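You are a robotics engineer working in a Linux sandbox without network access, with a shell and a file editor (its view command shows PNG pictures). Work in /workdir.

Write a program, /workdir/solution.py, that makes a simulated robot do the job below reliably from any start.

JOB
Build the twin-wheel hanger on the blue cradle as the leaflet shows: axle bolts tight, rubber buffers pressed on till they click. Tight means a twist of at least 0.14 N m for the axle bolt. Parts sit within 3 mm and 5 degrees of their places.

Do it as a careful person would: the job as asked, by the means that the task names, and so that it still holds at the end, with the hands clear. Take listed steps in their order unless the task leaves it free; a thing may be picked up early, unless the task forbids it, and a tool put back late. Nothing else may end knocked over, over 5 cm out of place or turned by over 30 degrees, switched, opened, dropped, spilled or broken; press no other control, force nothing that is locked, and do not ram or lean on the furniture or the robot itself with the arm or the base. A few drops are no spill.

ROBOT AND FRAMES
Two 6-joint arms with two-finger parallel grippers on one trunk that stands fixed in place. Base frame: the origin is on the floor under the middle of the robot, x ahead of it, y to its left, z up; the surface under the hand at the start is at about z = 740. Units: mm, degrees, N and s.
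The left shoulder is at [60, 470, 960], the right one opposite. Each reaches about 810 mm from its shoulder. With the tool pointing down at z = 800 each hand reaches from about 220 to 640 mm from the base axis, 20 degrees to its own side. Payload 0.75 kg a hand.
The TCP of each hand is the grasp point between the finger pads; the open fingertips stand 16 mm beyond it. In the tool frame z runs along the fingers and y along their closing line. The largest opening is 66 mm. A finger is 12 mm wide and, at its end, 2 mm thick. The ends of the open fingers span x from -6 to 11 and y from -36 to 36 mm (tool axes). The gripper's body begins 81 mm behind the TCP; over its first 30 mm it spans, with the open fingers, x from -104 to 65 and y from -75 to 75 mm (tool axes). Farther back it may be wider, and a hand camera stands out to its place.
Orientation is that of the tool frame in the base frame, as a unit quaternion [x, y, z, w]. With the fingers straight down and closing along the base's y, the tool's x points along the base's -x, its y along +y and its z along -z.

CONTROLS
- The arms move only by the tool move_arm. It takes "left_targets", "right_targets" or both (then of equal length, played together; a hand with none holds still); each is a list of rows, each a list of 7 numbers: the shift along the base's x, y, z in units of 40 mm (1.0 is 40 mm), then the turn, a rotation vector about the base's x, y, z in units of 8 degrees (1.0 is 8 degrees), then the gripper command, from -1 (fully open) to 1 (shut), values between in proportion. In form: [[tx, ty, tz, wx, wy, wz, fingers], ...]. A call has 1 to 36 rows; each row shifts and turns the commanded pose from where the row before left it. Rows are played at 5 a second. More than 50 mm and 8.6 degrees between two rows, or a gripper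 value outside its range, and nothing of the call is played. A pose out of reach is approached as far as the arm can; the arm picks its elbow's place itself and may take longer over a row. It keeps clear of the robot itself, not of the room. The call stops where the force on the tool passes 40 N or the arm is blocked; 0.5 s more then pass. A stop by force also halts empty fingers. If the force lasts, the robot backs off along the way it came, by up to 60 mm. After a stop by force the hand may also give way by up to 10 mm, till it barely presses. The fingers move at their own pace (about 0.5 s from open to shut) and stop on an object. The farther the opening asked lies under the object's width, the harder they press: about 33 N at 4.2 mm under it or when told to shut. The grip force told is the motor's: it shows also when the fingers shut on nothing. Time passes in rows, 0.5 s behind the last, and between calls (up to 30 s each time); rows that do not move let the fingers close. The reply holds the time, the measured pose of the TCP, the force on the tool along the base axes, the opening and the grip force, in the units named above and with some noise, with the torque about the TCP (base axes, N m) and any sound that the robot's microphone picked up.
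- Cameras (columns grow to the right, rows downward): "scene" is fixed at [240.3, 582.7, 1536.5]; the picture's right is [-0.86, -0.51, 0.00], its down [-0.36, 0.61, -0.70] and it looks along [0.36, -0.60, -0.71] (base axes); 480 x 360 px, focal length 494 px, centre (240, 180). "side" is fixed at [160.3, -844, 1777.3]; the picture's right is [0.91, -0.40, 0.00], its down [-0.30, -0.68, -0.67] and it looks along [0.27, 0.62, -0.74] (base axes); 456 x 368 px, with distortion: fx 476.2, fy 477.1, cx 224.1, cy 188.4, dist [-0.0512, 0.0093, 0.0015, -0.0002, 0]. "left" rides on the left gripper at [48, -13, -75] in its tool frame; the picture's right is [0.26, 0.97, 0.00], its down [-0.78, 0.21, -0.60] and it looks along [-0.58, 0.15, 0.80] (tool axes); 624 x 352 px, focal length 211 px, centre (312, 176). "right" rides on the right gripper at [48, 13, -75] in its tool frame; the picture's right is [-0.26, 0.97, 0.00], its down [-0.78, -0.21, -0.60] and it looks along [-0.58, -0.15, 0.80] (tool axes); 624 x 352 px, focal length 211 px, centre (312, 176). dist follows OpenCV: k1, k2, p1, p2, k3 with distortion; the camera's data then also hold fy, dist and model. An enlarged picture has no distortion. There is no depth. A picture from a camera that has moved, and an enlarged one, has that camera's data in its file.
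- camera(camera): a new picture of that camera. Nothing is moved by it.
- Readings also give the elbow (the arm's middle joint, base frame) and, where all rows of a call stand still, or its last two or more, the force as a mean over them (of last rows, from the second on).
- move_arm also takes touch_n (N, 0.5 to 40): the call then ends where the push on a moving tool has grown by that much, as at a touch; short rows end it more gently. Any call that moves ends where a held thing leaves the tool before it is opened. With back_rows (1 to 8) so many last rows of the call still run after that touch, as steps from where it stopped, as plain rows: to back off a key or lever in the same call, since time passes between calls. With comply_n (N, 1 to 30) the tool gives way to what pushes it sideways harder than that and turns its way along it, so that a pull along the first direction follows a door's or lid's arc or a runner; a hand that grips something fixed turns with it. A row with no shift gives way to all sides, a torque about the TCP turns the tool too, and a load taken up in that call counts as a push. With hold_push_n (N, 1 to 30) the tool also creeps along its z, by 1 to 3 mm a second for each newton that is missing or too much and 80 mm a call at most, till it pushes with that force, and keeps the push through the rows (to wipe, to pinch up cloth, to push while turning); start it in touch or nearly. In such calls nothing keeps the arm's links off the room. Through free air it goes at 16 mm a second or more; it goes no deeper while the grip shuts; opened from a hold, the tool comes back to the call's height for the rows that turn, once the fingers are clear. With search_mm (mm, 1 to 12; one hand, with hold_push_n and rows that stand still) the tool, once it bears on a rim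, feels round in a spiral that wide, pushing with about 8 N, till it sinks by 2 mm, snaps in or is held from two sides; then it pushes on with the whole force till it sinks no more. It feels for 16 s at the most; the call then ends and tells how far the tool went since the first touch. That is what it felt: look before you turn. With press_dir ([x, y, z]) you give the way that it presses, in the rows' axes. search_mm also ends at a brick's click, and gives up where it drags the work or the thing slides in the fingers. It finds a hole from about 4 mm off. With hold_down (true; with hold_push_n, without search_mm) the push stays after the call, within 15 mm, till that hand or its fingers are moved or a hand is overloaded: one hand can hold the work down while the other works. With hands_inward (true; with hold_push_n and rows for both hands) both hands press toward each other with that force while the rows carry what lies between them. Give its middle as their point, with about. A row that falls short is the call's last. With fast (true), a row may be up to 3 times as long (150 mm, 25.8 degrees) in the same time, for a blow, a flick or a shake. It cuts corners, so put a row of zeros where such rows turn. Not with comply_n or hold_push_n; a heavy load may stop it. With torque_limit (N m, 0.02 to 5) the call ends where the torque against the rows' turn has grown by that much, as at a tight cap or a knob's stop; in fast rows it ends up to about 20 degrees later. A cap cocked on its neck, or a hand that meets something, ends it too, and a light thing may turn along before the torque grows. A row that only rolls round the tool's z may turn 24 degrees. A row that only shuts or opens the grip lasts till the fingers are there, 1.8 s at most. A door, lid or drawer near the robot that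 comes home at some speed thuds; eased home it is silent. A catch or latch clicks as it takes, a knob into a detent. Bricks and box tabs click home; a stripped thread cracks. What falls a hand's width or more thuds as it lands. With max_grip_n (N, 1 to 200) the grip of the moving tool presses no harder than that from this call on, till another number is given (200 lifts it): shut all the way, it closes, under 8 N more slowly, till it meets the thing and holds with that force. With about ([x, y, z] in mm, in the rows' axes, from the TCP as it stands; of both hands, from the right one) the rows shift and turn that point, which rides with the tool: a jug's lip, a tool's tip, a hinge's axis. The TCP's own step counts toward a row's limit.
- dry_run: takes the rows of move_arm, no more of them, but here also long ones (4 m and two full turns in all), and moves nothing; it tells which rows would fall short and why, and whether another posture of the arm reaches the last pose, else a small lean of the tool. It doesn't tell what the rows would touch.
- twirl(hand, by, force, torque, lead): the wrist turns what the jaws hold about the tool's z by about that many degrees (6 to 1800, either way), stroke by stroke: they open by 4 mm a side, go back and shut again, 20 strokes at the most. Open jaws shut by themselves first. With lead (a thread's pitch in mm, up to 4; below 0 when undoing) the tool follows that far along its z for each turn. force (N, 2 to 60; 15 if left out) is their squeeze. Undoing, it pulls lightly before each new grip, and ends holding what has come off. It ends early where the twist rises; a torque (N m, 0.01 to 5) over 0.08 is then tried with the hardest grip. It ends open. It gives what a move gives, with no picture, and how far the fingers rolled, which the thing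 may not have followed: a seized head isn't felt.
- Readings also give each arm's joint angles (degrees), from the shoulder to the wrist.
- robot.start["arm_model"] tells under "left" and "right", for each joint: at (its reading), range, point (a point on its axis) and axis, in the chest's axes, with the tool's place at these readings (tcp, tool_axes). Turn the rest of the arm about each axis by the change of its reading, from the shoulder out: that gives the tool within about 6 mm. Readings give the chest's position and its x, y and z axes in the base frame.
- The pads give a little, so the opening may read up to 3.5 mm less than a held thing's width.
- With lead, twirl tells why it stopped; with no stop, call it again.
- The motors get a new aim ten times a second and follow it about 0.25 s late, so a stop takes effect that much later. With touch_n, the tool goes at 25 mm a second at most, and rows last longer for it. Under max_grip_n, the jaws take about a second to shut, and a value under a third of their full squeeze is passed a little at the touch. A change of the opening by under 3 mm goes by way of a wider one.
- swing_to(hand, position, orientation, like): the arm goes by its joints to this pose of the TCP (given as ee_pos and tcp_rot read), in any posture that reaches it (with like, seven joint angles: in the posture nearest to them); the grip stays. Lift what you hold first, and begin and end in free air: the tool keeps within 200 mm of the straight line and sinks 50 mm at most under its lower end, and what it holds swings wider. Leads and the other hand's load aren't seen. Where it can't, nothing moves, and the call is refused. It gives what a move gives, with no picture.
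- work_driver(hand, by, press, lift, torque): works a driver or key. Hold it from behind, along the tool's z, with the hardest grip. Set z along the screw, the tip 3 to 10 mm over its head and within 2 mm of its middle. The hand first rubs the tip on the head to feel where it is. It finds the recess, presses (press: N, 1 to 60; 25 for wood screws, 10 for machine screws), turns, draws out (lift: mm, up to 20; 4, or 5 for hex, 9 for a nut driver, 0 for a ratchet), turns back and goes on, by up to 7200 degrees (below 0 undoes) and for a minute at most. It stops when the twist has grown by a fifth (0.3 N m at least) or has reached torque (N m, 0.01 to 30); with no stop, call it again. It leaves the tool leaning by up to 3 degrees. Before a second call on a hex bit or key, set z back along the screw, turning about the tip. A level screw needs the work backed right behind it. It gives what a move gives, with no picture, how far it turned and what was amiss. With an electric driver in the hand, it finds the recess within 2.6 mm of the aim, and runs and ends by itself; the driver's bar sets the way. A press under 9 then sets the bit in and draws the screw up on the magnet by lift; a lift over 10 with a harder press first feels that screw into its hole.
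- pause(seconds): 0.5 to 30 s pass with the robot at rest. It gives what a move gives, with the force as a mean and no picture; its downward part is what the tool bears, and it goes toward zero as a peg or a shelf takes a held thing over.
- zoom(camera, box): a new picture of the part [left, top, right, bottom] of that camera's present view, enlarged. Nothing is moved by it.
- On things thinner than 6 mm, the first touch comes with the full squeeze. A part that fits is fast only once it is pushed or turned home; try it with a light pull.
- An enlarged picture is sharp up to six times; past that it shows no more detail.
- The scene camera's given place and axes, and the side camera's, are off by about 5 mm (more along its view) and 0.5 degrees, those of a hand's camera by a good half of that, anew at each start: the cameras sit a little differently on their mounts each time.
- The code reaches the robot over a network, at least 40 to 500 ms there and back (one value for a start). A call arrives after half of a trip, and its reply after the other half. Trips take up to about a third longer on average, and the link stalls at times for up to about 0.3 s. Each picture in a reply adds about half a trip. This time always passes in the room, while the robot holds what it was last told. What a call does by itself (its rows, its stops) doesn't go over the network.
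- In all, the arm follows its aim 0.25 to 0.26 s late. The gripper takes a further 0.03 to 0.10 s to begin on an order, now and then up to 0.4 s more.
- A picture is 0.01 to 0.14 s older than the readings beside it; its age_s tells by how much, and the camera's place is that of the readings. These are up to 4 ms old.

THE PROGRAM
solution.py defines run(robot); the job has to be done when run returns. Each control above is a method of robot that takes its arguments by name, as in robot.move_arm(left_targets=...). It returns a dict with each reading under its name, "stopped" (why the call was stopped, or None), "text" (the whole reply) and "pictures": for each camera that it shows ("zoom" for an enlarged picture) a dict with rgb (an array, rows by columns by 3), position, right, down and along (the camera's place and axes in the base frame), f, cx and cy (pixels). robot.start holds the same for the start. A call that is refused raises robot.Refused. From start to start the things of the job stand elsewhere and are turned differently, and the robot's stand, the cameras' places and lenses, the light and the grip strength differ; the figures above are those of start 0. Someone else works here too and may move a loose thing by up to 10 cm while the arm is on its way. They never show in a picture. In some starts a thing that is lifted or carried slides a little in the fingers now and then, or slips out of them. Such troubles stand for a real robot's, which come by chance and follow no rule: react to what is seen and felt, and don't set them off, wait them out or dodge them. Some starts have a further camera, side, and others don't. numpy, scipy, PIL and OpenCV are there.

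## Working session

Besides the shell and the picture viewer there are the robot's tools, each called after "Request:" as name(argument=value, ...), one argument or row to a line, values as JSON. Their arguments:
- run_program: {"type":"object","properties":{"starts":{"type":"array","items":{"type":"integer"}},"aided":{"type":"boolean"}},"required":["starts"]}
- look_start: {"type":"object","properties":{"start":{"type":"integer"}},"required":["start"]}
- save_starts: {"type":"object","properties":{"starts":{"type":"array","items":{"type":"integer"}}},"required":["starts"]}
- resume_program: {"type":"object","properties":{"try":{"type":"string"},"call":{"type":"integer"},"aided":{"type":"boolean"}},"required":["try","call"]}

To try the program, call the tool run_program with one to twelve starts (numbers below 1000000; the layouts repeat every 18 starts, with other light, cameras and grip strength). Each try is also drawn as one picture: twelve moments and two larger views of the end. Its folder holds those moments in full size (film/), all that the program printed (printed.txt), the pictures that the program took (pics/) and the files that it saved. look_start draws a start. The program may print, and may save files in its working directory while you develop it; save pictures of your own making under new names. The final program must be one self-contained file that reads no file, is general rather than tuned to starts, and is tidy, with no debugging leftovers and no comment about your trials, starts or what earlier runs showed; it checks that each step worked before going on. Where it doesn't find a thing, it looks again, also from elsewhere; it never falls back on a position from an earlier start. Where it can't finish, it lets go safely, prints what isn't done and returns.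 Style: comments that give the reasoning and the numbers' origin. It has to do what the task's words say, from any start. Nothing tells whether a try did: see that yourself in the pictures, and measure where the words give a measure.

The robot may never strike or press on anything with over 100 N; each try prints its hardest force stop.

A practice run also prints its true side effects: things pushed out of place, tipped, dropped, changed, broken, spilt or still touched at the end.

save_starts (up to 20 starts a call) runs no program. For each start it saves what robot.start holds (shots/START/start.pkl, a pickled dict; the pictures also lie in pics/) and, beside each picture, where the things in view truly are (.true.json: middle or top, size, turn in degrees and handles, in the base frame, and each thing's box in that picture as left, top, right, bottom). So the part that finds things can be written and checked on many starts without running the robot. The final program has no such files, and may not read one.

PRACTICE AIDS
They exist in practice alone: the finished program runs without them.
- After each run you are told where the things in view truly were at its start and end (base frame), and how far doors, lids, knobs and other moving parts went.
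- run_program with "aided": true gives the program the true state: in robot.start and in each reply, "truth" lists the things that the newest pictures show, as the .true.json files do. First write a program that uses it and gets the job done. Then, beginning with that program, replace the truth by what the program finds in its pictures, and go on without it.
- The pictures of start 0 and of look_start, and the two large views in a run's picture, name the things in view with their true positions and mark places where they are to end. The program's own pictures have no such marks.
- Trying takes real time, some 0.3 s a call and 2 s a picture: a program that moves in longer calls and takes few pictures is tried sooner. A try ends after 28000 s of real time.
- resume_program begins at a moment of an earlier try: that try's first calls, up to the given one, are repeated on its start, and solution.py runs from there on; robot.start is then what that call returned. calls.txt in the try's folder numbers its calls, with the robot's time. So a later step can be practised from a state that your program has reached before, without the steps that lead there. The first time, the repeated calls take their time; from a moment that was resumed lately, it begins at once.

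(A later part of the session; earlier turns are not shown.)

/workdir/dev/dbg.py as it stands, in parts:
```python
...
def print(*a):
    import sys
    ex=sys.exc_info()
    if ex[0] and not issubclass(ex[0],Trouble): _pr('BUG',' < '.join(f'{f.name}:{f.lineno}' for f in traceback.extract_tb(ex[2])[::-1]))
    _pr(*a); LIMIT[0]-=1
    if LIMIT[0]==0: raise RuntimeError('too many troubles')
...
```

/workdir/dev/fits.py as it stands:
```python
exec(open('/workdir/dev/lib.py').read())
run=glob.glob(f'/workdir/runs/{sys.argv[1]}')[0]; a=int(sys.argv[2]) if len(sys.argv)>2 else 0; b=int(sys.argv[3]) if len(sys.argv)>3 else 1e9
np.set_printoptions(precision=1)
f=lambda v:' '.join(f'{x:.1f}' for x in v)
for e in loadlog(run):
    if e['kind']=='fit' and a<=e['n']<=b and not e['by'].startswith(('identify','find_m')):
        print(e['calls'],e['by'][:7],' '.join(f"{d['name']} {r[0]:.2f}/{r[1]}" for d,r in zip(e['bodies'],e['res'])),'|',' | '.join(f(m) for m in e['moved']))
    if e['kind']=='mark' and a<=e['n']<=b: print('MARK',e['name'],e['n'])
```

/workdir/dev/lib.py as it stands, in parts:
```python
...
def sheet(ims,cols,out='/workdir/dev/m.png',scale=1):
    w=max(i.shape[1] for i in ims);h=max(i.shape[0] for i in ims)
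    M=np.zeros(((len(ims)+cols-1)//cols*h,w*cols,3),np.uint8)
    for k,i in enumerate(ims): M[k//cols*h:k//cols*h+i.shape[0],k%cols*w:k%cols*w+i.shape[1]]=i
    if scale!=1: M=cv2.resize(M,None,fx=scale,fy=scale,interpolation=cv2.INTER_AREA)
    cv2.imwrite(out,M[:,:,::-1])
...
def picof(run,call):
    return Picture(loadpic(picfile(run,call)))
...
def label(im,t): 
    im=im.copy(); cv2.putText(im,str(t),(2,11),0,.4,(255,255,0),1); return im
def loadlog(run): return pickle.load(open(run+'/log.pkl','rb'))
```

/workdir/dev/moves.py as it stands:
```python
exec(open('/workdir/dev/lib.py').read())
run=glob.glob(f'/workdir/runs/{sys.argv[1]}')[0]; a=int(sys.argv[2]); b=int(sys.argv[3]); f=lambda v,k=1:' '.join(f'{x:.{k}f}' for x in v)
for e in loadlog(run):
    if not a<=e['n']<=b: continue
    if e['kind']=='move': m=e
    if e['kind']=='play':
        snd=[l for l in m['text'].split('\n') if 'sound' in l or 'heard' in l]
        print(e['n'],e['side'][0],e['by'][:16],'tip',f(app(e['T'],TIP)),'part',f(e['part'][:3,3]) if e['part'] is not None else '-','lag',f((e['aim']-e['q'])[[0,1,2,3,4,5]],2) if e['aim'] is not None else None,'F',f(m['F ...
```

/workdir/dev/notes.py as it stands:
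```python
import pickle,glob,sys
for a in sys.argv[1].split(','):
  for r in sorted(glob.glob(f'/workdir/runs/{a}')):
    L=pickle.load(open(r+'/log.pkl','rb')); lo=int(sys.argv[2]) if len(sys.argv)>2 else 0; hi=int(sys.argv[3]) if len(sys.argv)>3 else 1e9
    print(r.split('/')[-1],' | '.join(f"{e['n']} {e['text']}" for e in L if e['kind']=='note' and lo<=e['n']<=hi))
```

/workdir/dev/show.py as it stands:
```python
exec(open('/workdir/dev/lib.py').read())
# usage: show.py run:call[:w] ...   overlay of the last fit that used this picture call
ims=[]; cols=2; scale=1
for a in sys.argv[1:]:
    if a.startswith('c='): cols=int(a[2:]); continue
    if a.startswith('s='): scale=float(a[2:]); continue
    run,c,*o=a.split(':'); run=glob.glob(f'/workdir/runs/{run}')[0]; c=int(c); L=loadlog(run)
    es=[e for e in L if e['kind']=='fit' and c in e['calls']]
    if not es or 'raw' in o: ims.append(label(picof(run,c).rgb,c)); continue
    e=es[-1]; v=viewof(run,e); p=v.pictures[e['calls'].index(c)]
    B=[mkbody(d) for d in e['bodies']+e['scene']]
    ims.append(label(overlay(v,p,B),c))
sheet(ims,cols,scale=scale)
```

```bash
cd /workdir; cat src/f_find.py; cat src/d_things.py
```

```text
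# ----------------------------------------------------------------------------------------------
# Finding things: patches of the right colour and shape in a map of the bench give first guesses
# ----------------------------------------------------------------------------------------------

CELL = 3.0
GRID = np.stack(np.meshgrid(np.arange(200, 800, CELL), np.arange(-600, 600, CELL), [0.0], indexing='ij'), -1)[:, :, 0]


def ramp(x, zero, one):
    return np.clip((x - zero) / (one - zero), 0, 1)


def bench_map(view, z):
    """The view's tones as if everything lay at this height, and where it shows the bench at all."""
    picture = view.pictures[0]
    return picture.sample(picture.tones, view.project(GRID + z * UP)), view.shows(GRID + z * UP)


def likeness(t, material):
    """From 0 to 1, how much tones (taken against the bench's grey) look like a material."""
    light, warm, purple = np.moveaxis(t, -1, 0)
    plain = ramp(abs(warm), 0.45, 0.3)
    return dict(blue=ramp(warm, -0.25, -0.5), dark=ramp(light - 2 * purple, -0.15, -0.45) * plain,
                white=ramp(light, 0.15, 0.3) * plain, zinc=ramp(light, -0.05, 0.15) * ramp(abs(warm), 0.3, 0.15),
                wood=ramp(warm, 0.25, 0.4) * ramp(warm, 1.3, 1.05), red=ramp(purple, 0.4, 0.8) * ramp(warm, 0.4, 0.8),
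                brass=ramp(purple, -0.2, -0.4) * ramp(warm, 0.15, 0.3))[material]


def footprint(body, yaw):
    """A template: positive where the body shows its main material from above, negative in a band round it."""
    reach, band = (15, 7) if isinstance(body, Part) else (50, 9)
    xy = np.stack(np.meshgrid(*[np.arange(-reach, reach + 1) * CELL] * 2, [0.0], indexing='ij'), -1).reshape(-1, 3)
    eye = 1e5 * UP
    depth, seen = cast([Body('', body.shapes, body.hiding, pose(R=rz(yaw)))], eye, unit(xy - eye))
    inside = (seen == body.shapes[0].material).reshape(2 * reach + 1, -1)
    covered = np.isfinite(depth).reshape(inside.shape).astype(np.uint8)
    around = cv2.dilate(covered, np.ones((band, band))) > covered
    return np.float32(inside / inside.sum() - around / around.sum())


def open_map(view, z, known):
    """Tones against the bench's grey, and the cells that are in view and not taken by known things."""
    t, seen = bench_map(view, z)
    taken = np.zeros(seen.shape, np.uint8)
    taken[seen] = cast(known, view.p, unit(GRID[seen] + z * UP - view.p))[0] < np.inf
    return t - view.grey, seen & (cv2.dilate(taken, np.ones((3, 3))) == 0)


def apart(found, distance):
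    """The best of the scored places, best first, less those that lie near a better one."""
    best = []
    for guess in sorted(found, key=lambda g: -g[0]):
        if all(norm(guess[1] - other[1]) > distance for other in best):
            best.append(guess)
    return best


def votes(view, body, z, known):
    """For each cell 0.5 if it shows the body's main material, -0.5 if it doesn't, and 0 if it is hidden."""
    t, free = open_map(view, z, known)
    return np.float32((likeness(t, list(COLOURS)[body.shapes[0].material]) - 0.5) * free)


def best_places(vote, templates, z, least):
    """Where the templates, one for each yaw, collect the most votes: score (1 at best), place and yaw."""
    scores = np.array([cv2.filter2D(vote, -1, template, borderType=cv2.BORDER_CONSTANT) for template in templates.values()])
    score = scores.max(0)
    tops = np.argwhere((score == cv2.dilate(score, np.ones((9, 9)))) & (score > least))
    return apart([(score[i, j], GRID[i, j] + z * UP, list(templates)[scores[:, i, j].argmax()]) for i, j in tops], 20)


def matches(view, body, z, yaws, known):
    return best_places(votes(view, body, z, known), {yaw: footprint(body, yaw) for yaw in yaws}, z, 0.35)


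def specks(view, known):
    """Steel has no colour of its own. It shows as a speck of light and dark, as big as a bolt, on plain bench."""
    z = BENCH + 8
    t, free = open_map(view, z, known)
    around = cv2.medianBlur(np.uint8(np.clip(128 + 80 * t[..., 0], 0, 255)), 15) / 80 - 1.6
    free &= (abs(t[..., 1]) < 0.4) & (norm(GRID[..., :2] - view.p[:2], axis=-1) < 1.3 * (view.p[2] - z))
    contrast, found = abs(t[..., 0] - around) * free, []
    for level in (0.07, 0.11, 0.17, 0.25):
        mask = cv2.morphologyEx(np.uint8(contrast > level), cv2.MORPH_CLOSE, np.ones((3, 3)))
        mask = cv2.morphologyEx(mask, cv2.MORPH_OPEN, np.ones((2, 2)))
        for contour in cv2.findContours(cv2.dilate(mask, np.ones((3, 3))), cv2.RETR_EXTERNAL, cv2.CHAIN_APPROX_NONE)[0]:
            (j, i), size, _ = cv2.minAreaRect(contour)
            width, length = (np.sort(size) - 1) * CELL
            speck = cv2.drawContours(np.zeros_like(mask), [contour], 0, 1, -1)
            ring = (cv2.dilate(speck, np.ones((7, 7))) > speck) & free
            if 28 < length < 62 and 9 < width < 38 and ring.any() and -0.6 < np.median(t[ring, 0]) < 0.3:
                alone = 1 - np.sqrt((contrast[ring] ** 2).mean() / (contrast[speck & mask > 0] ** 2).mean())
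                found.append((alone * np.exp(-((length - 44) / 14) ** 2 - ((width - 22) / 12) ** 2), GRID[round(i), round(j)] + z * UP, 0))
    return apart([guess for guess in found if guess[0] > 0.15], 25)


def strays(view, known):
    """On the cradle, the frame or the board, a bolt or a washer shows as a patch that lacks their colour."""
    z = BENCH + 22
    t, seen = bench_map(view, z)
    expected = np.full(seen.shape, -1)
    expected[seen] = cast(known, view.p, unit(GRID[seen] + z * UP - view.p))[1]
    odd = seen.copy()
    for name, material in MATERIAL.items():
        near = cv2.dilate(np.uint8(expected == material), np.ones((3, 3))) > 0
        odd &= ~(near & (likeness(t - view.grey, name) > 0.4 if name in ('blue', 'wood', 'dark') else True))
    _, _, boxes, middles = cv2.connectedComponentsWithStats(cv2.morphologyEx(np.uint8(odd), cv2.MORPH_OPEN, np.ones((2, 2))))
    return [(0.5, GRID[0, 0] + [CELL * (i - 0.5), CELL * (j - 0.5), z], 0)
            for area, (j, i) in zip(boxes[:, 4] * CELL ** 2, middles) if 70 < area < 1200]


def has_colour(view, part, known):
    """Tells if what shows of a part has its colour. The outline is not enough: a bush's flange has that of a washer."""
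    def tone(points):
        return np.median(picture.sample(picture.tones, view.project(points, picture)[None])[0] - view.grey, axis=0)

    picture, steps = view.pictures[-1], np.linspace(-part.radius, part.radius, 21)
    X = part.middle + np.array(list(product(steps, steps, [0]))) @ turn_onto(UP, view.p - part.middle).T
    rays, uv = unit(X - view.p), view.project(X, picture)
    depth, material = cast([part], view.p, rays)
    seen = picture.shows(uv) & (material == part.shapes[0].material) & (depth < cast([b for b in known if b is not part], view.p, rays)[0] + 2)
    if seen.sum() < 10 or part.name == 'bolt':      # steel mirrors any colour
        return True
    light, warm, purple = tone(X[seen])
    if part.name == 'bush' and light + view.grey[0] > np.log(235):      # glare leaves only a trace of yellow
        return purple + max(view.grey[2], 0) < -0.08
    if part.name == 'buffer' and angle(view.p - part.middle, part.T[:3, 2]) < 65:       # a dark middle is the hole in its other end
        middle, ring = (tone(app(part.T, circle(part.height * UP, radius, 1)[0]))[0] for radius in (1.5, 5.7))
        return purple > 0.4 and ring - middle < 0.25
    mirrors = part.name == 'washer' and angle(part.T[:3, 2], UP) > 15       # what stands beside it
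    return dict(bush=purple < -0.25, buffer=purple > 0.4).get(part.name, abs(purple) < 0.2 and (abs(warm) < 0.33 or mirrors))


def match_bolt(view, place, known):
    """The poses of a bolt that lies on the bench near a place that look most like the picture, each with its correlation.

    A bolt's outline is faint against the bench, but its shading is steady: bright steel is the lighter, the
    higher the ray points that it mirrors. That is drawn for each heading and slid over the picture. A match
    counts for less where the bench round it is not plain, as at the leaflet's edge."""
    bolt, picture, step, half = Part('bolt'), view.pictures[-1], 0.8, 38
    X = place + np.stack(np.meshgrid(*[np.arange(-70, 71) * step] * 2, [0.0]), -1)[:, :, 0] @ turn_onto(UP, view.p - place).T
    rays, uv = unit(X - view.p), view.project(X, picture)
    t = picture.sample(cv2.GaussianBlur(picture.tones, (0, 0), 0.4 * step * picture.f / norm(view.p - place)), uv) - view.grey

    def grown(mask, mm):
        return cv2.distanceTransform(np.uint8(~mask), cv2.DIST_L2, 3) * step <= mm

    def detail(image, valid):
        blurred = [cv2.GaussianBlur(np.float32(x), (0, 0), 4 / step) for x in (image * valid, valid)]
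        return np.float32(np.clip(image - blurred[0] / (blurred[1] + 1e-3), -0.4, 0.4) * valid)

    others = np.isfinite(cast(known, view.p, rays.reshape(-1, 3))[0]).reshape(uv.shape[:2])
    plain = picture.shows(uv) & ~grown(others, 1.5) & ~grown(abs(t[..., 1]) > 0.45, 1)
    seen, rough = detail(t[..., 0], plain), np.hypot(*np.gradient(t[..., 0])) ** 2 * plain * ~grown(~plain, 1)
    found, middle = [], rays[70 - half:71 + half, 70 - half:71 + half]
    for yaw in range(0, 360, 10):
        bolt.T = pose([*place[:2], BENCH]) @ bolt.resting(80, yaw)
        depth = cast([bolt], view.p, middle.reshape(-1, 3))[0].reshape(middle.shape[:2])
        own = np.isfinite(depth)
        normals = unit(np.cross(*np.gradient(middle * np.where(own, depth, depth[own].max())[..., None], axis=(0, 1))))
        mirrored = middle[..., 2] - 2 * (middle * normals).sum(-1) * normals[..., 2]
        drawn = np.where(own, 0.28 * mirrored - 0.2 + 0.6 * np.maximum(mirrored, 0) ** 4, -0.15 * grown(own, 2.5))
        window = np.float32(grown(own, 9))
        drawn = detail(cv2.GaussianBlur(drawn, (0, 0), 0.6), np.ones_like(own))
        slide = lambda image, template: cv2.matchTemplate(image, template, cv2.TM_CCORR)
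        score = slide(seen, drawn) / np.sqrt((slide(seen ** 2, window) + 1) * (drawn ** 2).sum())
        i, j = np.unravel_index(score.argmax(), score.shape)
        ray, there = rays[i + half, j + half], np.s_[i:i + 2 * half + 1, j:j + 2 * half + 1]
        inside, around = (rough[there][mask].sum() / (plain[there][mask].sum() + 1) for mask in (own, grown(own, 16) & ~grown(own, 5)))
        clutter = np.clip(np.sqrt(around / (inside + 1e-6)), 0.15, 0.7) - 0.15
        found.append((score[i, j] - 0.6 * clutter, pose(view.p + ray * (place[2] - view.p[2]) / ray[2] - place) @ bolt.T))
    tops = [this for i, this in enumerate(found) if this[0] >= max(found[i - 1][0], found[(i + 1) % len(found)][0], 0.15)]
    return sorted(tops, key=lambda top: -top[0])[:4]


def match_outline(view, part, places, reach, known):
    """Poses of a part within reach of some places, leaning any way, each with how much of its outline lies on
    edges that the known things don't explain.

    The outline is drawn for each tilt against the line of sight, turned in steps and slid over the picture."""
    picture, step = copy(view.pictures[-1]), 0.8
    picture.blocked = picture.blocked.copy()
    distance = np.mean([norm(view.p - place) for place in places])
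    for u, v in np.vstack([Edges(view, picture, body, known, 2).uv for body in known]).astype(int).tolist():
        cv2.circle(picture.blocked, (u, v), round(1.2 * picture.f / distance) + 1, 1, -1)
    slide, margin = int(reach / step), int(part.radius * 1.4 / step)
    steps = np.arange(-slide - margin, slide + margin + 1) * step
    planes = [pose(place, turn_onto(UP, view.p - place)) for place in places]
    smooth = cv2.GaussianBlur(picture.tones * np.float32([1, 0.5, 0.5]), (0, 0), 0.4 * step * picture.f / distance)
    edges = []      # for each place and each of eight directions, how clear an edge runs that way
    for plane in planes:
        uv = view.project(app(plane, np.stack(np.meshgrid(steps, steps, [0.0]), -1)[:, :, 0]), picture)
        dy, dx = np.gradient(picture.sample(smooth, uv), axis=(0, 1))
        across = np.array([abs(dy * np.cos(a) - dx * np.sin(a)).max(-1) for a in np.arange(8) * np.pi / 8])
        clear = across ** 2 / (across ** 2 + 0.04 ** 2) * (across / (across.max(0) + 1e-6)) ** 6 * picture.shows(uv)
        clear = [cv2.dilate(np.float32(c), np.ones((3, 3))) for c in clear]
        edges.append([c - 0.5 * cv2.GaussianBlur(c, (0, 0), 5 / step) for c in clear])      # clutter has edges everywhere
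    edges, found, eye, n = np.int16(200 * np.array(edges)), [], distance * UP, 2 * slide + 1
    for tilt, spin in product(range(0, 70, 11) if part.name in ('wheel', 'washer') else range(0, 181, 15), (0, 30) if part.name == 'bolt' else [0]):
        drawn = Body('', part.shapes, part.hiding, pose(R=ry(tilt) @ rz(spin)) @ pose(-part.centre))
        X, D, _ = drawn.outline(eye, 3)
        seen = cast([drawn], eye, unit(X - eye))[0] > norm(X - eye, axis=1) - 1
        X, runs = X[seen] * distance / (distance - X[seen, 2:]), np.degrees(np.arctan2(D[seen, 1], D[seen, 0]))
        for turn in np.linspace(0, 360, max(round(2.4 * part.radius * np.sin(tilt * RAD)), 1), endpoint=False):
            cells = np.clip(np.rint(X @ rz(turn)[:2].T / step).astype(int) + margin, 0, 2 * margin)
            score = sum(edges[:, way, i:i + n, j:j + n] for (j, i), way in zip(cells, np.rint((runs + turn) / 22.5).astype(int) % 8))
            k, i, j = np.unravel_index(score.argmax(), score.shape)
            found.append((score.max() / 200 / (len(X) + 10), planes[k] @ pose([(j - slide) * step, (i - slide) * step, 0], rz(turn)) @ drawn.T))
    return sorted(found, key=lambda pair: -pair[0])[:120]


# ----------------------------------------------------------------------------------------------
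# The things of the job. Sizes were measured in enlarged pictures; each origin is on the underside.
# ----------------------------------------------------------------------------------------------

BENCH = 740.0
CRADLE_TOP, REST_TOP = 16.0, 12.0
PINS, PIN_TOP = (-25.0, -67.0), 10.0         # x on the cradle; height over its top
FRAME_SEAT = pose([45.0, 0, CRADLE_TOP])    # the frame's origin (middle of its crossbar) on the cradle
PLATE, FORK_UNDER, FORK_TOP, STUD_TOP = 4.0, 24.0, 27.5, 17.0
AXLE_Y, STUD_Y = 50.0, 106.0
FRAME_WEIGHT_AT = (-12.0, 0.0)              # from the sizes of its plates
SIDES = dict(left=1, right=-1)
# The height of each part's underside over the frame's when it is home.
SEATS = dict(wheel=PLATE, bush=PLATE, washer=PLATE + 27, bolt=PLATE + 29 - 30.5, buffer=PLATE)
THREAD, PITCH = 3.5, 1.2                    # a loose bolt stands this high over its seat, and is tight after three turns
SLIDE = 48.0                                # so far from its axle, a wheel is clear of the fork


def make_cradle():
    z = CRADLE_TOP
    shapes = [box(-89.7, 89.7, -121.8, 121.8, 0.5, z, 'blue')]
    shapes += [box(-40, 21, s * 21.1, s * 79.2, z + 0.5, z + PLATE + 0.3, 'wood') for s in (1, -1)]
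    shapes += [Cylinder(x, 0, 2.8, z + PIN_TOP - 0.1, z + PIN_TOP, 'steel', (False, True)) for x in PINS]
    return Body('cradle', shapes, [Cylinder(x, 0, 4.8, z, z + PIN_TOP - 3, 'steel') for x in PINS])


def make_frame():
    shapes = [box(-22, 22, -118, 118, 0, PLATE, 'dark'), box(-130, -22, -18, 18, 0, PLATE, 'dark')]
    shapes += [Spot(x - FRAME_SEAT[0, 3], 0, 5.9, PLATE, 'steel') for x in PINS]
    for s in (1, -1):
        y0, y1 = s * AXLE_Y - 13, s * AXLE_Y + 13
        shapes += [box(-12.8, 32.7, y0, y1, FORK_UNDER, FORK_TOP, 'dark', True), box(29, 32.7, y0, y1, 0, FORK_UNDER, 'dark'),
                   box(22, 29, y0, y1, 0, PLATE, 'dark'), Spot(0, s * AXLE_Y, 7.55, FORK_TOP, 'steel'),
                   Spot(0, s * AXLE_Y, 4.5, PLATE, 'hole'), Cylinder(0, s * STUD_Y, 3, PLATE, STUD_TOP - 1, 'steel')]
    frame = Body('frame', shapes)
    frame.centre, frame.radius = np.array([-40, 0, 10]), 110
    frame.corners = np.array([(x, s * y, 0) for x, y in ((-130, 18), (-22, 118), (22, 118), (33, 63)) for s in (1, -1)])
    frame.underside = np.array([(x, y, 0) for x0, x1, half in ((-22, 22, 118), (-130, -22, 18))
                                for x in np.linspace(x0, x1, (x1 - x0) // 7 + 2) for y in np.linspace(-half, half, half // 4 + 2)])
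    return frame


def make_rest():
    """The wooden T that the frame starts on. Its sides lie in shadow, so only its top is measured."""
    bars = (44.5, 68.5, -55, 55), (-68.5, 44.5, -7, 7)
    return Body('rest', [box(*bar, REST_TOP - 0.1, REST_TOP, 'wood', True) for bar in bars], [box(*bar, 0, REST_TOP - 0.1, 'wood') for bar in bars])


# Where the small parts stand on their board: x along it and the height of their undersides.
ON_BOARD, BOARD_ROWS = dict(bush=(25, 20), washer=(-25, 29), buffer=(-75, 20)), (26, -26)


def make_board():
    shapes = [box(-100, 100, -52, 52, 0, 20, 'wood')] + [Spot(75, y, 4.1, 20, 'hole') for y in BOARD_ROWS]
    x, z = ON_BOARD['washer']
    return Body('board', shapes, [Cylinder(x, y, 9, 20, z, 'wood') for y in BOARD_ROWS])


PART_NAMES = ('wheel', 'bush', 'washer', 'bolt', 'buffer')


def hexagon(across_flats, z):
    return [(*rz(30 + 60 * k)[:2, 0] * across_flats / 2 / np.cos(30 * RAD), z) for k in range(6)]


class Part(Body):
    """A round part, upright when its z points up. The fingers hold it at the height grip, where it is
    width wide, and reach below under that height. Rests are the tilts at which it can lie on a floor."""

    def __init__(self, name):
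        self.rests, hiding = dict(bush=(0, 82, 180), bolt=(80, 180), buffer=(0, 90, 180)).get(name, (0,)), []
        if name == 'wheel':         # the upper lip of the grooved rim
            self.height, self.grip, self.width, self.below = 18.0, 16.5, 56.0, 10.0
            shapes = [Cylinder(0, 0, 28, 15, 17, 'white', (False, True), True), Spot(0, 0, 7.2, 17, 'hole')]
            hiding = [Cylinder(0, 0, 24, 3, 15, 'white'), Cylinder(0, 0, 28, 0, 3, 'white')]
        elif name == 'bush':        # the flange
            self.height, self.grip, self.width, self.below = 27.0, 25.5, 22.0, 4.5
            shapes = [Cylinder(0, 0, 11, 24, 27, 'brass', creases=True), Cylinder(0, 0, 7, 2, 24, 'brass', (False, False)),
                      Cylinder(0, 0, 5.6, 0, 2, 'brass', (True, False)), Spot(0, 0, 5.3, 27, 'brass')]
        elif name == 'washer':
            self.height, self.grip, self.width, self.below = 2.0, 1.0, 22.0, 4.2
            shapes = [Cylinder(0, 0, 11, 0, 2, 'zinc'), Spot(0, 0, 4.3, 2, 'hole')]
        elif name == 'bolt':        # the head, across its corners
            self.height, self.grip, self.width, self.below = 42.0, 36.0, 22.0, 4.0
            shapes = [Hull(hexagon(19, 30.5) + hexagon(19, 41.2), 'steel', True), Cylinder(0, 0, 4, 0.6, 30.5, 'steel', (False, False)),
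                      Cylinder(0, 0, 3.5, 0, 0.6, 'steel', (True, False))]
        else:       # closed and chamfered at its top, with a blind hole from below
            self.height, self.grip, self.width, self.below = 19.0, 13.0, 18.0, 6.0
            shapes = [Cylinder(0, 0, 9, 0, 17.5, 'red'), Cylinder(0, 0, 7, 17.5, 19, 'red', (False, True)), Spot(0, 0, 3.5, 0, 'hole', -1)]
        super().__init__(name, shapes, hiding)
        self.fallen = False     # found after a loss: it may lie any way, and on anything
        self.centre, self.radius = self.height / 2 * UP, max(self.width, self.height) / 2
        self.corners = np.array(hexagon(self.width, 0) + hexagon(self.width, self.height))
        self.rims = [(z, s.radius) for s in shapes + hiding if isinstance(s, Cylinder) for z in (s.z0, s.z1)] + [(41.2, 9.5)] * (name == 'bolt')

    def at_rest(self, T):
        return min(abs(angle(T[:3, 2], UP) - tilt) for tilt in self.rests) < 15

    def resting(self, tilt, yaw):
        """Its pose on a floor at z = 0, its middle over the origin and its top tilted toward the yaw."""
        R = rz(yaw) @ ry(tilt)
        return pose([*(-R[:2, 2] * self.height / 2), max(r * np.sin(tilt * RAD) - z * np.cos(tilt * RAD) for z, r in self.rims)], R)


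# Cross-sections of a finger in the tool's frame: z, then x from and to, and y from and to, counted from
# half the opening. The first two span its wedge, whose inner face falls back by 4.6 degrees.
TIP_Z, TIP_X = 16.0, (-2.2, 7.7)
FINGER_WEDGE = [(TIP_Z, *TIP_X, 0.15, 1.8), (-58, -25.7, 23.3, 6.15, 31.8)]
FINGER_ROOT = [(-40, -21, 21, 4, 26), (-47, -23, 27, 4, 28), (-53, -25, 30, 4, 30), (-80, -25, 30, 4, 38)]


def make_fingers(opening, tool):
    def hull(sections, side):
        return Hull([(x, side * y, z) for z, x0, x1, y0, y1 in sections for x in (x0, x1) for y in (y0, y1)], 'black')
    return [Body('finger', [hull(FINGER_WEDGE, s)], [hull(FINGER_ROOT, s)], tool @ pose([0, s * opening / 2, 0])) for s in (1, -1)]
```

```bash
cd /workdir; cat > /tmp/a.py <<'E'
exec(open('/workdir/dev/lib.py').read())
for r in sorted(glob.glob('/workdir/runs/04[01]*')+glob.glob('/workdir/runs/03[78]*')):
    L=loadlog(r); row=[]
    for e in L:
        if e['kind']=='mark': break
        if e['kind']=='fit' and e['by']=='orient':
            d=(e['T']-e['T0'])[:3,3]; res=list(e['res'].values())[0] if isinstance(e['res'],dict) else e['res'][0]
            row.append(f"{e['n']}:{res[-2]:.2f}/{res[-1]} ({d[0]:.0f},{d[1]:.0f})")
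    print(r[-12:],' '.join(row))
E
timeout 100 python3 /tmp/a.py; cat dev/off.py
```

```text
037_start271 5:1.00/236 (-11,3) 12:0.98/343 (-14,0)
037_start272 5:1.00/278 (1,-0) 13:0.92/243 (5,-4)
037_start273 11:0.99/178 (-17,-8) 25:1.00/277 (-17,-3)
037_start275 5:1.00/302 (5,17) 18:1.00/308 (6,8)
037_start276 11:1.00/153 (-13,-9) 25:1.00/280 (-13,-7)
037_start277 5:1.00/241 (0,-8) 17:1.00/229 (-3,-5)
037_start279 5:1.00/251 (-3,13) 11:1.00/250 (-1,7)
037_start280 5:1.00/252 (-1,21) 18:1.00/229 (0,20)
037_start281 9:1.00/87 (4,-8) 17:1.00/322 (0,-10)
037_start283 9:0.95/101 (4,-17) 18:1.00/328 (-2,-18)
037_start284 5:1.00/323 (-11,-3) 18:1.00/187 (-6,-8)
037_start287 5:1.00/244 (3,-1) 17:0.97/214 (7,-12)
038_start288 5:0.96/169 (-12,-3) 16:1.00/258 (-13,-9)
038_start290 5:1.00/295 (2,-0) 14:0.95/221 (5,-3)
038_start292 11:1.00/145 (-8,-14) 21:1.00/229 (-10,-10)
038_start294 11:1.00/148 (-12,-10) 24:0.99/292 (-13,-8)
038_start295 5:1.00/239 (0,-8) 17:1.00/216 (-3,-5)
038_start296 9:0.93/95 (-0,-29) 20:1.00/292 (-4,-26)
038_start298 5:1.00/289 (-1,18) 18:1.00/222 (1,17)
038_start300 5:1.00/310 (-18,-1) 18:0.45/229 (-3,-5) 20:0.94/54 (-24,14)
038_start301 5:1.00/258 (-1,-10) 15:1.00/332 (-5,-12)
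038_start302 5:1.00/326 (-11,-4) 18:1.00/147 (-7,-8)
038_start303 5:0.99/340 (-16,23) 17:1.00/284 (-16,29)
038_start304 9:0.98/85 (-1,-3) 16:0.98/253 (-4,-8)
040_start306 5:0.96/209 (-14,-4) 19:1.00/243 (-15,-8)
040_start307 5:1.00/261 (-11,5) 18:0.98/313 (-14,0)
040_start309 11:0.98/173 (-18,-8) 24:1.00/241 (-17,-4)
040_start310 11:1.00/142 (-9,-14) 23:0.99/248 (-10,-11)
040_start311 5:1.00/261 (5,18) 19:1.00/296 (6,9)
040_start314 9:0.91/90 (-0,-23) 18:1.00/332 (-4,-19)
040_start315 5:1.00/184 (-1,11) 14:1.00/259 (-0,3)
040_start317 9:1.00/91 (5,-6) 18:1.00/257 (1,-8)
040_start320 5:1.00/331 (-11,-4) 17:0.99/182 (-7,-9)
040_start321 5:1.00/305 (-15,22) 18:1.00/278 (-15,28)
040_start322 5:1.00/208 (-13,-5) 12:1.00/254 (-13,-11)
040_start323 5:1.00/212 (2,-1) 17:0.98/246 (6,-12)
041_start324 5:0.96/201 (-11,-9) 16:1.00/276 (-12,-15)
041_start326 5:1.00/292 (1,1) 15:0.92/225 (5,-3)
041_start329 5:1.00/279 (6,17) 19:1.00/258 (5,9)
041_start330 9:1.00/169 (17,-45) 17:0.39/362 (14,47) 19:0.45/184 (17,30) 21:0.47/163 (15,51) 23:0.56/103 (9,-9) 25:0.74/27 (9,-16) 27:0.47/152 (16,49) 29:0.63/175 (13,44)
041_start331 5:1.00/238 (0,-11) 18:1.00/220 (-4,-7)
041_start332 9:0.94/88 (0,-29) 20:1.00/320 (-4,-26)
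041_start334 5:1.00/270 (-3,20) 18:1.00/239 (-2,20)
041_start335 9:1.00/83 (1,-5) 15:1.00/263 (-1,-7)
041_start336 5:1.00/333 (-18,-0) 18:0.99/272 (-13,-9)
041_start337 9:0.95/95 (4,-16) 19:1.00/284 (1,-18)
041_start338 5:1.00/347 (-11,-3) 18:0.98/195 (-6,-8)
041_start341 5:1.00/264 (2,-1) 17:0.97/236 (6,-12)
# offline: a Job restored from a mark of a run
exec(open('/workdir/dev/lib.py').read())
note=lambda *a:None; mark=lambda *a:None
def job_at(run,name):
    run=glob.glob(f'/workdir/runs/{run}')[0]; L=loadlog(run)
    m=[e for e in L if e['kind']=='mark' and e['name']==name][-1]; S=m['state']
    init=Arm.__init__; Arm.__init__=lambda s,r,side: s.__dict__.update(robot=r,part=None)
    class R: Refused=KeyError
    J=Job(R); Arm.__init__=init
    for a,d in zip(J.arms,S['arms']): a.__dict__.update(d)
    for b,T in zip((J.cradle,J.frame,J.board,J.rest),S['fixed']): b.T=T
    def mk(d):
        if d['name']=='frame': return J.frame
        p=Part(d['name']); p.T=d['T']; return p
    J.loose=[mk(d) for d in S['loose']]; J.built=[mk(d) for d in S['built']]
    return J,L,run
```

```bash
cd /workdir; python3 dev/notes.py '041*331' 200 392 | tr '|' '\n' | grep -v identify | cut -c1-120; ls runs/041_start331/pics | awk -F_ '$1>=255 && $1<=480' | grep png | tr '\n' ' '; python3 dev/show.py '041*331:387:raw' '041*331:388:raw' '041*331:432:raw' '041*331:433' c=2
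```

```text
041_start331 213 wheel off [0.7 0.7 0.2] 
 213 wheel r (-35, 'top') 4.1  
 227 short -0.8 
 253 wheel off [-0.   0.5  0.2] 
 253 bush r (-20, 'top') 5.2 stage 
 262 short -2.3 
 277 bush l (-5, 'top') 0.2  
 290 short -0.6 
 312 peck bush 0.2 [ 0.7 -0.9] 0.0  
 324 bush left 0.3 
 328 bush off [-0.6 -0.1 -0.3] 
 328 bush r (-35, 'top') 3.8  
 337 short -0.8 
 367 peck bush -1.7 [0.6 0.2] 0.0  
 378 bush left 0.2 
 382 bush off [0.2 0.3 0.1] 
 382 washer l (-40, 'top') 4.4  
 391 !! lay on the left washer: the washer is not where it was expected
265_right.png 266_zoom.png 268_right.png 269_zoom.png 281_right.png 282_zoom.png 286_right.png 287_zoom.png 292_right.png 293_zoom.png 317_left.png 318_zoom.png 332_left.png 333_zoom.png 336_right.png 337_zoom.png 338_left.png 339_zoom.png 366_left.png 367_zoom.png 372_right.png 373_zoom.png 381_right.png 382_zoom.png 386_left.png 387_zoom.png 388_right.png 389_zoom.png 423_right.png 424_zoom.png 430_left.png 431_zoom.png 433_left.png 434_zoom.png 443_right.png 444_zoom.png 445_zoom.png 446_zoom.png 447_zoom.png 448_zoom.png 449_zoom.png 450_zoom.png 451_zoom.png 452_zoom.png 453_zoom.png 454_zoom.png 456_right.png 457_zoom.png 458_zoom.png 459_zoom.png 460_zoom.png 461_zoom.png 462_zoom.png 463_zoom.png 464_zoom.png 467_right.png 468_zoom.png 470_right.png 471_zoom.png 472_zoom.png 473_zoom.png 474_zoom.png 475_zoom.png 476_zoom.png 477_zoom.png 478_zoom.png 479_zoom.png 480_zoom.png 
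```

View /workdir/dev/m.png

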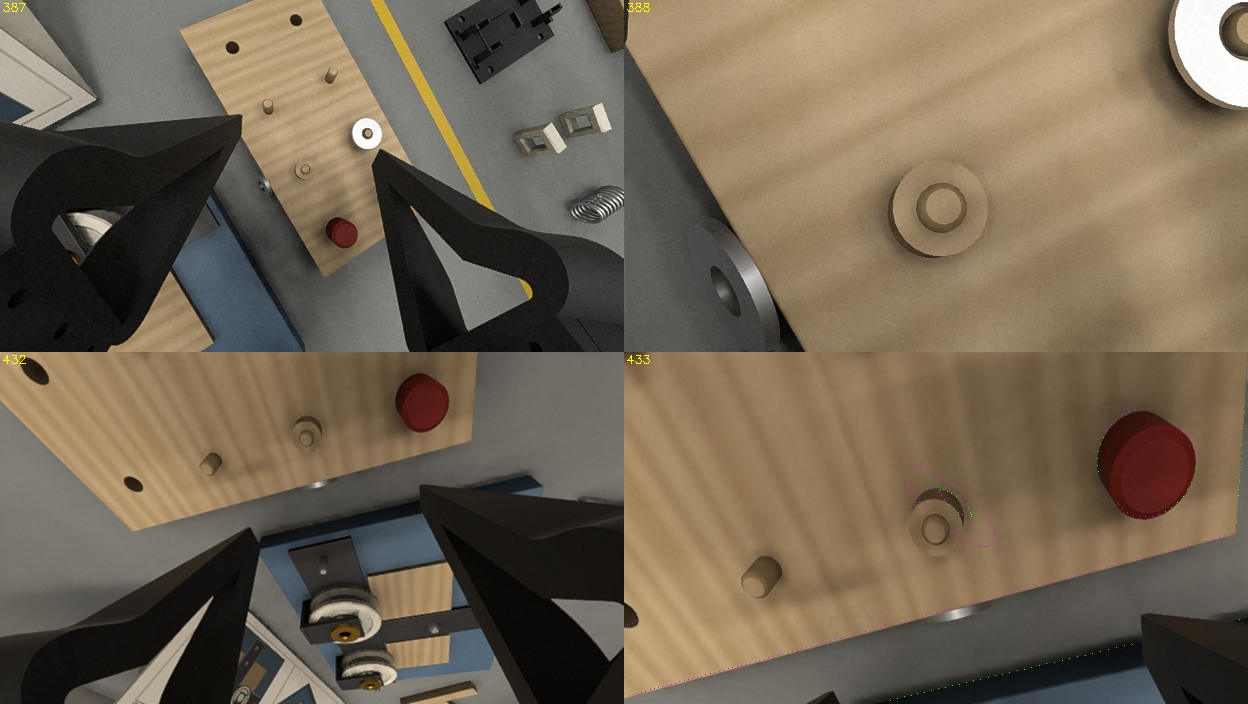

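```bash
cd /workdir; python3 dev/notes.py '041*331' 0 30 | tr '|' '\n' | grep -v identify | head; cat dev/lib.py | head -60; python3 dev/fits.py '041*331' 380 482 | grep -v best_po | cut -c1-150
```

```text
import glob as _g
for _f in sorted(_g.glob('/workdir/src/[a-y]_*.py')): exec(compile(open(_f).read(),_f,'exec'))
import json,pickle,glob,sys,time
np.set_printoptions(precision=2,suppress=True,linewidth=200)
def loadpic(png):
    d=json.load(open(png[:-4]+'.json')); d['rgb']=cv2.imread(png)[:,:,::-1].copy(); return d
def overlay(view,pic,bodies,scene=(),s=1):
    im=cv2.resize(pic.rgb,None,fx=s,fy=s,interpolation=cv2.INTER_CUBIC).copy()
    for b in bodies:
        e=Edges(view,pic,b,list(bodies)+list(scene))
        if not len(e): continue
        pl,cl=e.peaks(3); ok=((abs(pl)<1.3)&(cl>.25)).any(1)
        for (u,v),k in zip(e.uv*s,ok): cv2.circle(im,(int(u),int(v)),0 if s==1 else 1,(0,255,0) if k else (255,0,255),-1)
    return im
def sheet(ims,cols,out='/workdir/dev/m.png',scale=1):
    w=max(i.shape[1] for i in ims);h=max(i.shape[0] for i in ims)
    M=np.zeros(((len(ims)+cols-1)//cols*h,w*cols,3),np.uint8)
    for k,i in enumerate(ims): M[k//cols*h:k//cols*h+i.shape[0],k%cols*w:k%cols*w+i.shape[1]]=i
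    if scale!=1: M=cv2.resize(M,None,fx=scale,fy=scale,interpolation=cv2.INTER_AREA)
    cv2.imwrite(out,M[:,:,::-1])
def mkbody(d):
    n=d['name']
    if n=='finger':
        mkbody.k=1-getattr(mkbody,'k',1); b=make_fingers(0,np.eye(4))[mkbody.k]; b.T=d['T'].copy(); return b
    b={'cradle':make_cradle,'frame':make_frame,'board':make_board,'rest':make_rest}.get(n,lambda:Part(n))(); b.T=d['T'].copy(); b.held=d.get('held',False); return b
def picof(run,call):
    return Picture(loadpic(picfile(run,call)))
@lru_cache
def _picmap(run):
    calls=[int(l.split()[0]) for l in open(run+'/calls.txt') if len(l.split())>3 and l.split()[0].isdigit() and l.split()[3] in('camera','zoom')]
    files=sorted((f for f in glob.glob(run+'/pics/*.png') if not f.split('/')[-1].startswith('000')),key=lambda f:int(f.split('/')[-1].split('_')[0]))
    return dict(zip(calls[::-1],files[::-1]))
def picfile(run,call): return _picmap(run)[call]
def viewof(run,e):
    ps=[picof(run,c) for c in e['calls']]; v=View(ps[0],e['T'].copy()); v.pictures=ps; v.grey=e['grey']
    v.fingers=[Body('finger',f.shapes,f.hiding,T) for f,T in zip(make_fingers(0,np.eye(4)),e['fingers'])]
    for p in ps:
        if v.fingers: v.mask_fingers(p)
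    return v
def crop(im,uv,r,size=200):
    u,v=map(int,uv); r=int(r); p=cv2.copyMakeBorder(im,r,r,r,r,cv2.BORDER_CONSTANT); u=min(max(u,0),im.shape[1]); v=min(max(v,0),im.shape[0])
    return cv2.resize(p[v:v+2*r,u:u+2*r],(size,size),interpolation=cv2.INTER_AREA if 2*r>size else cv2.INTER_CUBIC)
def label(im,t): 
    im=im.copy(); cv2.putText(im,str(t),(2,11),0,.4,(255,255,0),1); return im
def loadlog(run): return pickle.load(open(run+'/log.pkl','rb'))
[381, 382] sight cradle 1.00/158 frame 0.91/222 | 0.8 0.2 0.1 0.2 0.1 0.1 | -0.0 0.0 0.0 0.0 -0.0 0.1
[381, 382] locate bush 1.00/152 | 0.2 0.3 0.1 0.0 0.0 0.0 | -0.0 -0.0 -0.1 0.0 0.0 -0.0
MARK put in the right bush 382
[387, 388] sight cradle 1.00/34 frame 1.00/8 | 0.0 -0.7 -0.6 -0.2 -0.0 0.0 | -0.0 0.0 0.0 -0.0 -0.0 -0.2
[387, 388] locate washer 0.16/134 | -1.1 0.7 -0.0 0.0 -0.0 -0.0 | 0.3 -0.1 0.1 -0.0 -0.1 0.0
[387, 388] locate washer 0.04/94 | -0.5 0.7 -0.1 0.0 -0.1 -0.0 | 0.0 -0.0 0.0 -0.0 -0.0 0.0
[390, 391] sight cradle 0.98/54 frame 1.00/3 | -0.1 -0.8 -0.2 -0.2 0.0 -0.0 | 0.0 -0.0 -0.0 0.0 0.0 -0.2
[390, 391] locate washer 0.11/153 | -0.1 -2.3 0.0 -0.0 -0.0 -0.0 | 0.0 0.4 -0.2 0.1 0.0 0.0
[390, 391] locate washer 0.12/154 | -0.1 -2.9 0.4 -0.0 -0.3 0.0 | 0.0 0.1 -0.0 0.0 0.0 0.0
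[399] orient cradle 0.98/118 | -0.0 -0.9 0.3 -0.1 -0.0 -0.1
[412] orient cradle 1.00/49 | -0.9 -0.6 -0.1 -0.2 0.2 0.0
[422, 423] sight cradle 0.98/158 frame 0.83/123 | -0.6 -1.2 -0.4 -0.0 -0.4 0.0 | -0.0 -0.1 -0.0 0.0 0.0 0.1
[422, 423] locate washer 0.47/45 | -0.8 -2.7 -0.1 0.1 -0.0 0.6 | 0.0 0.0 0.0 0.0 -0.0 0.0
[422, 423] locate washer 0.18/11 | 0.0 -0.9 -0.1 0.1 0.0 -0.0 | 0.0 0.0 0.0 0.0 -0.0 0.0
[425, 426] sight cradle 0.99/172 frame 0.84/148 | -0.4 -0.6 -0.0 -0.0 -0.3 0.1 | -0.0 -0.1 -0.0 0.0 0.0 0.1
[425, 426] locate washer 0.36/47 | 0.7 -2.6 -0.0 0.1 -0.0 0.4 | -0.0 0.0 0.0 0.0 0.0 -0.0
[425, 426] locate washer 0.00/0 | 0.8 -1.3 -2.0 5.3 0.7 -0.4 | -0.6 -0.1 0.1 -0.0 0.0 -0.2
[443] orient cradle 1.00/51 | -0.8 -0.7 0.0 -0.2 0.2 0.0
[454] orient cradle 0.98/130 | 0.0 -0.6 0.3 -0.1 -0.1 -0.1
[468] orient cradle 0.99/142 | -0.0 0.1 0.1 0.0 -0.0 0.1
[472, 473] sight cradle 1.00/151 frame 0.82/136 | -1.1 -1.2 -0.3 0.1 -0.2 -0.0 | 0.0 -0.1 -0.0 -0.0 0.0 0.0
[472, 473] locate washer 0.40/58 | 0.2 -0.1 0.0 -0.0 0.0 -0.6 | -0.0 -0.0 -0.0 0.0 -0.0 -0.0
[472, 473] locate washer 0.00/0 | 1.1 -2.1 -3.3 -0.1 -1.7 -0.0 | 0.1 -0.3 0.1 -0.0 0.0 -0.1
[475, 476] sight cradle 1.00/162 frame 0.79/147 | -0.2 -0.4 -0.0 0.0 -0.2 -0.0 | -0.1 -0.0 -0.0 0.0 0.0 -0.0
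[475, 476] locate washer 0.61/70 | 0.0 -2.7 -0.0 0.3 -0.0 1.3 | 0.0 0.1 0.1 -0.0 0.0 0.0
[475, 476] locate washer 0.00/0 | -0.7 -1.5 -3.1 2.1 2.2 2.6 | 0.1 0.0 -0.4 0.0 -0.0 -0.0
```

```bash
cd /workdir; grep -E "camera|zoom" runs/041_start331/calls.txt | awk '$1>200 && $1<390 {printf "%s:%s ", $1, $4}'; echo; python3 - <<'E'
exec(open('/workdir/dev/lib.py').read())
run=glob.glob('/workdir/runs/041*331')[0]; L=loadlog(run)
cs=[e['calls'][0] for e in L if e['kind']=='fit' and e['by']=='sight' and 210<e['n']<385]
print(cs)
sheet([label(picof(run,c).rgb,c) for c in cs[:12]],3,scale=0.7)
E
python3 dev/moves.py '041*331' 254 280 | cut -c1-170
```

```text
202:camera 203:zoom 212:camera 213:zoom 216:camera 217:zoom 232:camera 233:zoom 235:camera 236:zoom 247:camera 248:zoom 252:camera 253:zoom 257:camera 258:zoom 280:camera 281:zoom 294:camera 295:zoom 298:camera 299:zoom 300:camera 301:zoom 327:camera 328:zoom 332:camera 333:zoom 341:camera 342:zoom 345:camera 346:zoom 347:camera 348:zoom 381:camera 382:zoom 387:camera 388:zoom 
[212, 216, 232, 235, 247, 252, 257, 280, 294, 298, 300, 327, 332, 341, 345, 347, 381]
256 r follow<travel tip 520.1 -95.9 819.7 part - lag -0.51 -0.34 -0.53 0.49 0.10 -0.46 F -0 0 0 Mz 0.0 w 65.9 
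259 r follow<descend tip 521.7 -96.7 789.2 part - lag 0.22 -0.46 -0.49 0.59 0.15 -0.35 F 0 -0 0 Mz 0.02 w 35.9 
260 r nudge<lower tip 521.6 -96.6 787.7 part - lag 0.28 -0.40 -0.53 0.47 0.07 -0.25 F -0 0 1 Mz 0.02 w 35.9 
261 r nudge<lower tip 521.0 -96.5 785.1 part - lag 0.25 -0.48 -0.44 0.55 -0.22 -0.35 F -0 -1 1 Mz 0.0 w 35.9 
262 r nudge<lower tip 519.8 -96.7 780.6 part - lag 0.19 -0.79 -0.45 0.56 -0.39 -0.46 F -2 -3 0 Mz 0.03 w 35.9 
263 r set_fingers<pick tip 520.4 -94.7 781.6 part - lag 0.18 -0.80 -0.39 0.04 -0.04 0.01 F -1 -2 1 Mz 0.03 w 19.5 
264 r follow<rise tip 523.2 -91.9 807.7 part 522.3 -94.2 786.4 lag 0.21 -2.23 -0.62 0.09 0.48 0.10 F 3 1 -1 Mz 0.01 w 19.5 
265 r follow<travel tip 372.1 26.0 791.2 part 372.1 23.3 769.9 lag 0.04 -0.51 0.06 0.21 -0.39 -0.30 F 0 0 1 Mz -0.04 w 19.5 
266 r nudge<lower tip 373.9 24.6 787.3 part 374.1 21.8 766.1 lag 0.04 -0.64 -0.04 -0.10 -0.30 -0.00 F -0 -0 1 Mz -0.02 w 19.5 
267 r nudge<lower tip 374.4 24.6 786.0 part 374.7 21.7 764.8 lag 0.04 -0.55 -0.10 -0.11 -0.36 -0.06 F 0 0 0 Mz 0.0 w 19.5 
268 r nudge<lower tip 375.3 24.6 783.9 part 375.6 21.7 762.7 lag 0.01 -0.46 -0.30 0.10 -0.04 -0.22 F 1 -0 0 Mz 0.0 w 19.5 
269 r nudge<lower tip 375.2 23.8 780.9 part 375.5 21.0 759.7 lag 0.08 -0.52 -0.38 0.39 -0.03 -0.15 F -0 1 -0 Mz 0.01 w 19.5 
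270 r nudge<lower tip 373.8 23.8 777.3 part 374.0 20.9 756.0 lag 0.11 -0.69 -0.34 0.21 -0.30 -0.36 F -0 -1 0 Mz -0.03 w 19.5 
271 r nudge<lower tip 375.5 25.9 777.7 part 375.9 23.2 756.4 lag 0.12 -0.59 -0.21 0.12 -0.17 0.03 F -0 -0 -1 Mz 0.01 w 19.5 
272 r nudge<lower tip 375.5 25.8 777.3 part 375.8 23.1 756.0 lag 0.12 -0.52 -0.01 0.11 -0.23 0.02 F -0 0 3 Mz 0.07 w 19.5 
273 r nudge<lower tip 375.8 26.3 776.9 part 376.2 23.8 755.6 lag 0.11 -0.29 -0.27 -0.09 0.45 -0.11 F 1 1 7 Mz -0.03 w 19.5 
274 r nudge<lower tip 375.8 26.4 776.9 part 376.2 23.9 755.6 lag 0.12 -0.29 0.14 -0.16 0.30 0.12 F -0 -1 7 Mz -0.02 w 19.5 
275 r nudge<lower tip 376.0 26.6 776.7 part 376.5 24.2 755.5 lag 0.11 -0.19 0.28 -0.22 0.60 -0.01 F 2 2 10 Mz 0.05 w 19.5 
276 r set_fingers<let_ tip 372.7 22.6 768.6 part - lag 0.09 -0.95 0.43 -0.02 -0.40 -0.30 F -0 -1 0 Mz 0.0 w 31.6 
277 r follow<rise tip 372.5 22.9 800.7 part - lag 0.02 -2.25 -0.72 0.13 0.18 0.15 F 0 2 -2 Mz 0.03 w 31.6 
278 r follow<travel tip 316.4 -468.8 985.3 part - lag -0.86 -0.66 -0.29 -0.02 0.13 -0.58 F 1 1 0 Mz -0.04 w 31.6 
279 l follow<travel tip 379.0 25.0 813.7 part - lag -0.58 -0.47 -0.72 0.33 -0.27 -0.32 F -2 3 0 Mz 0.0 w 65.9 
```

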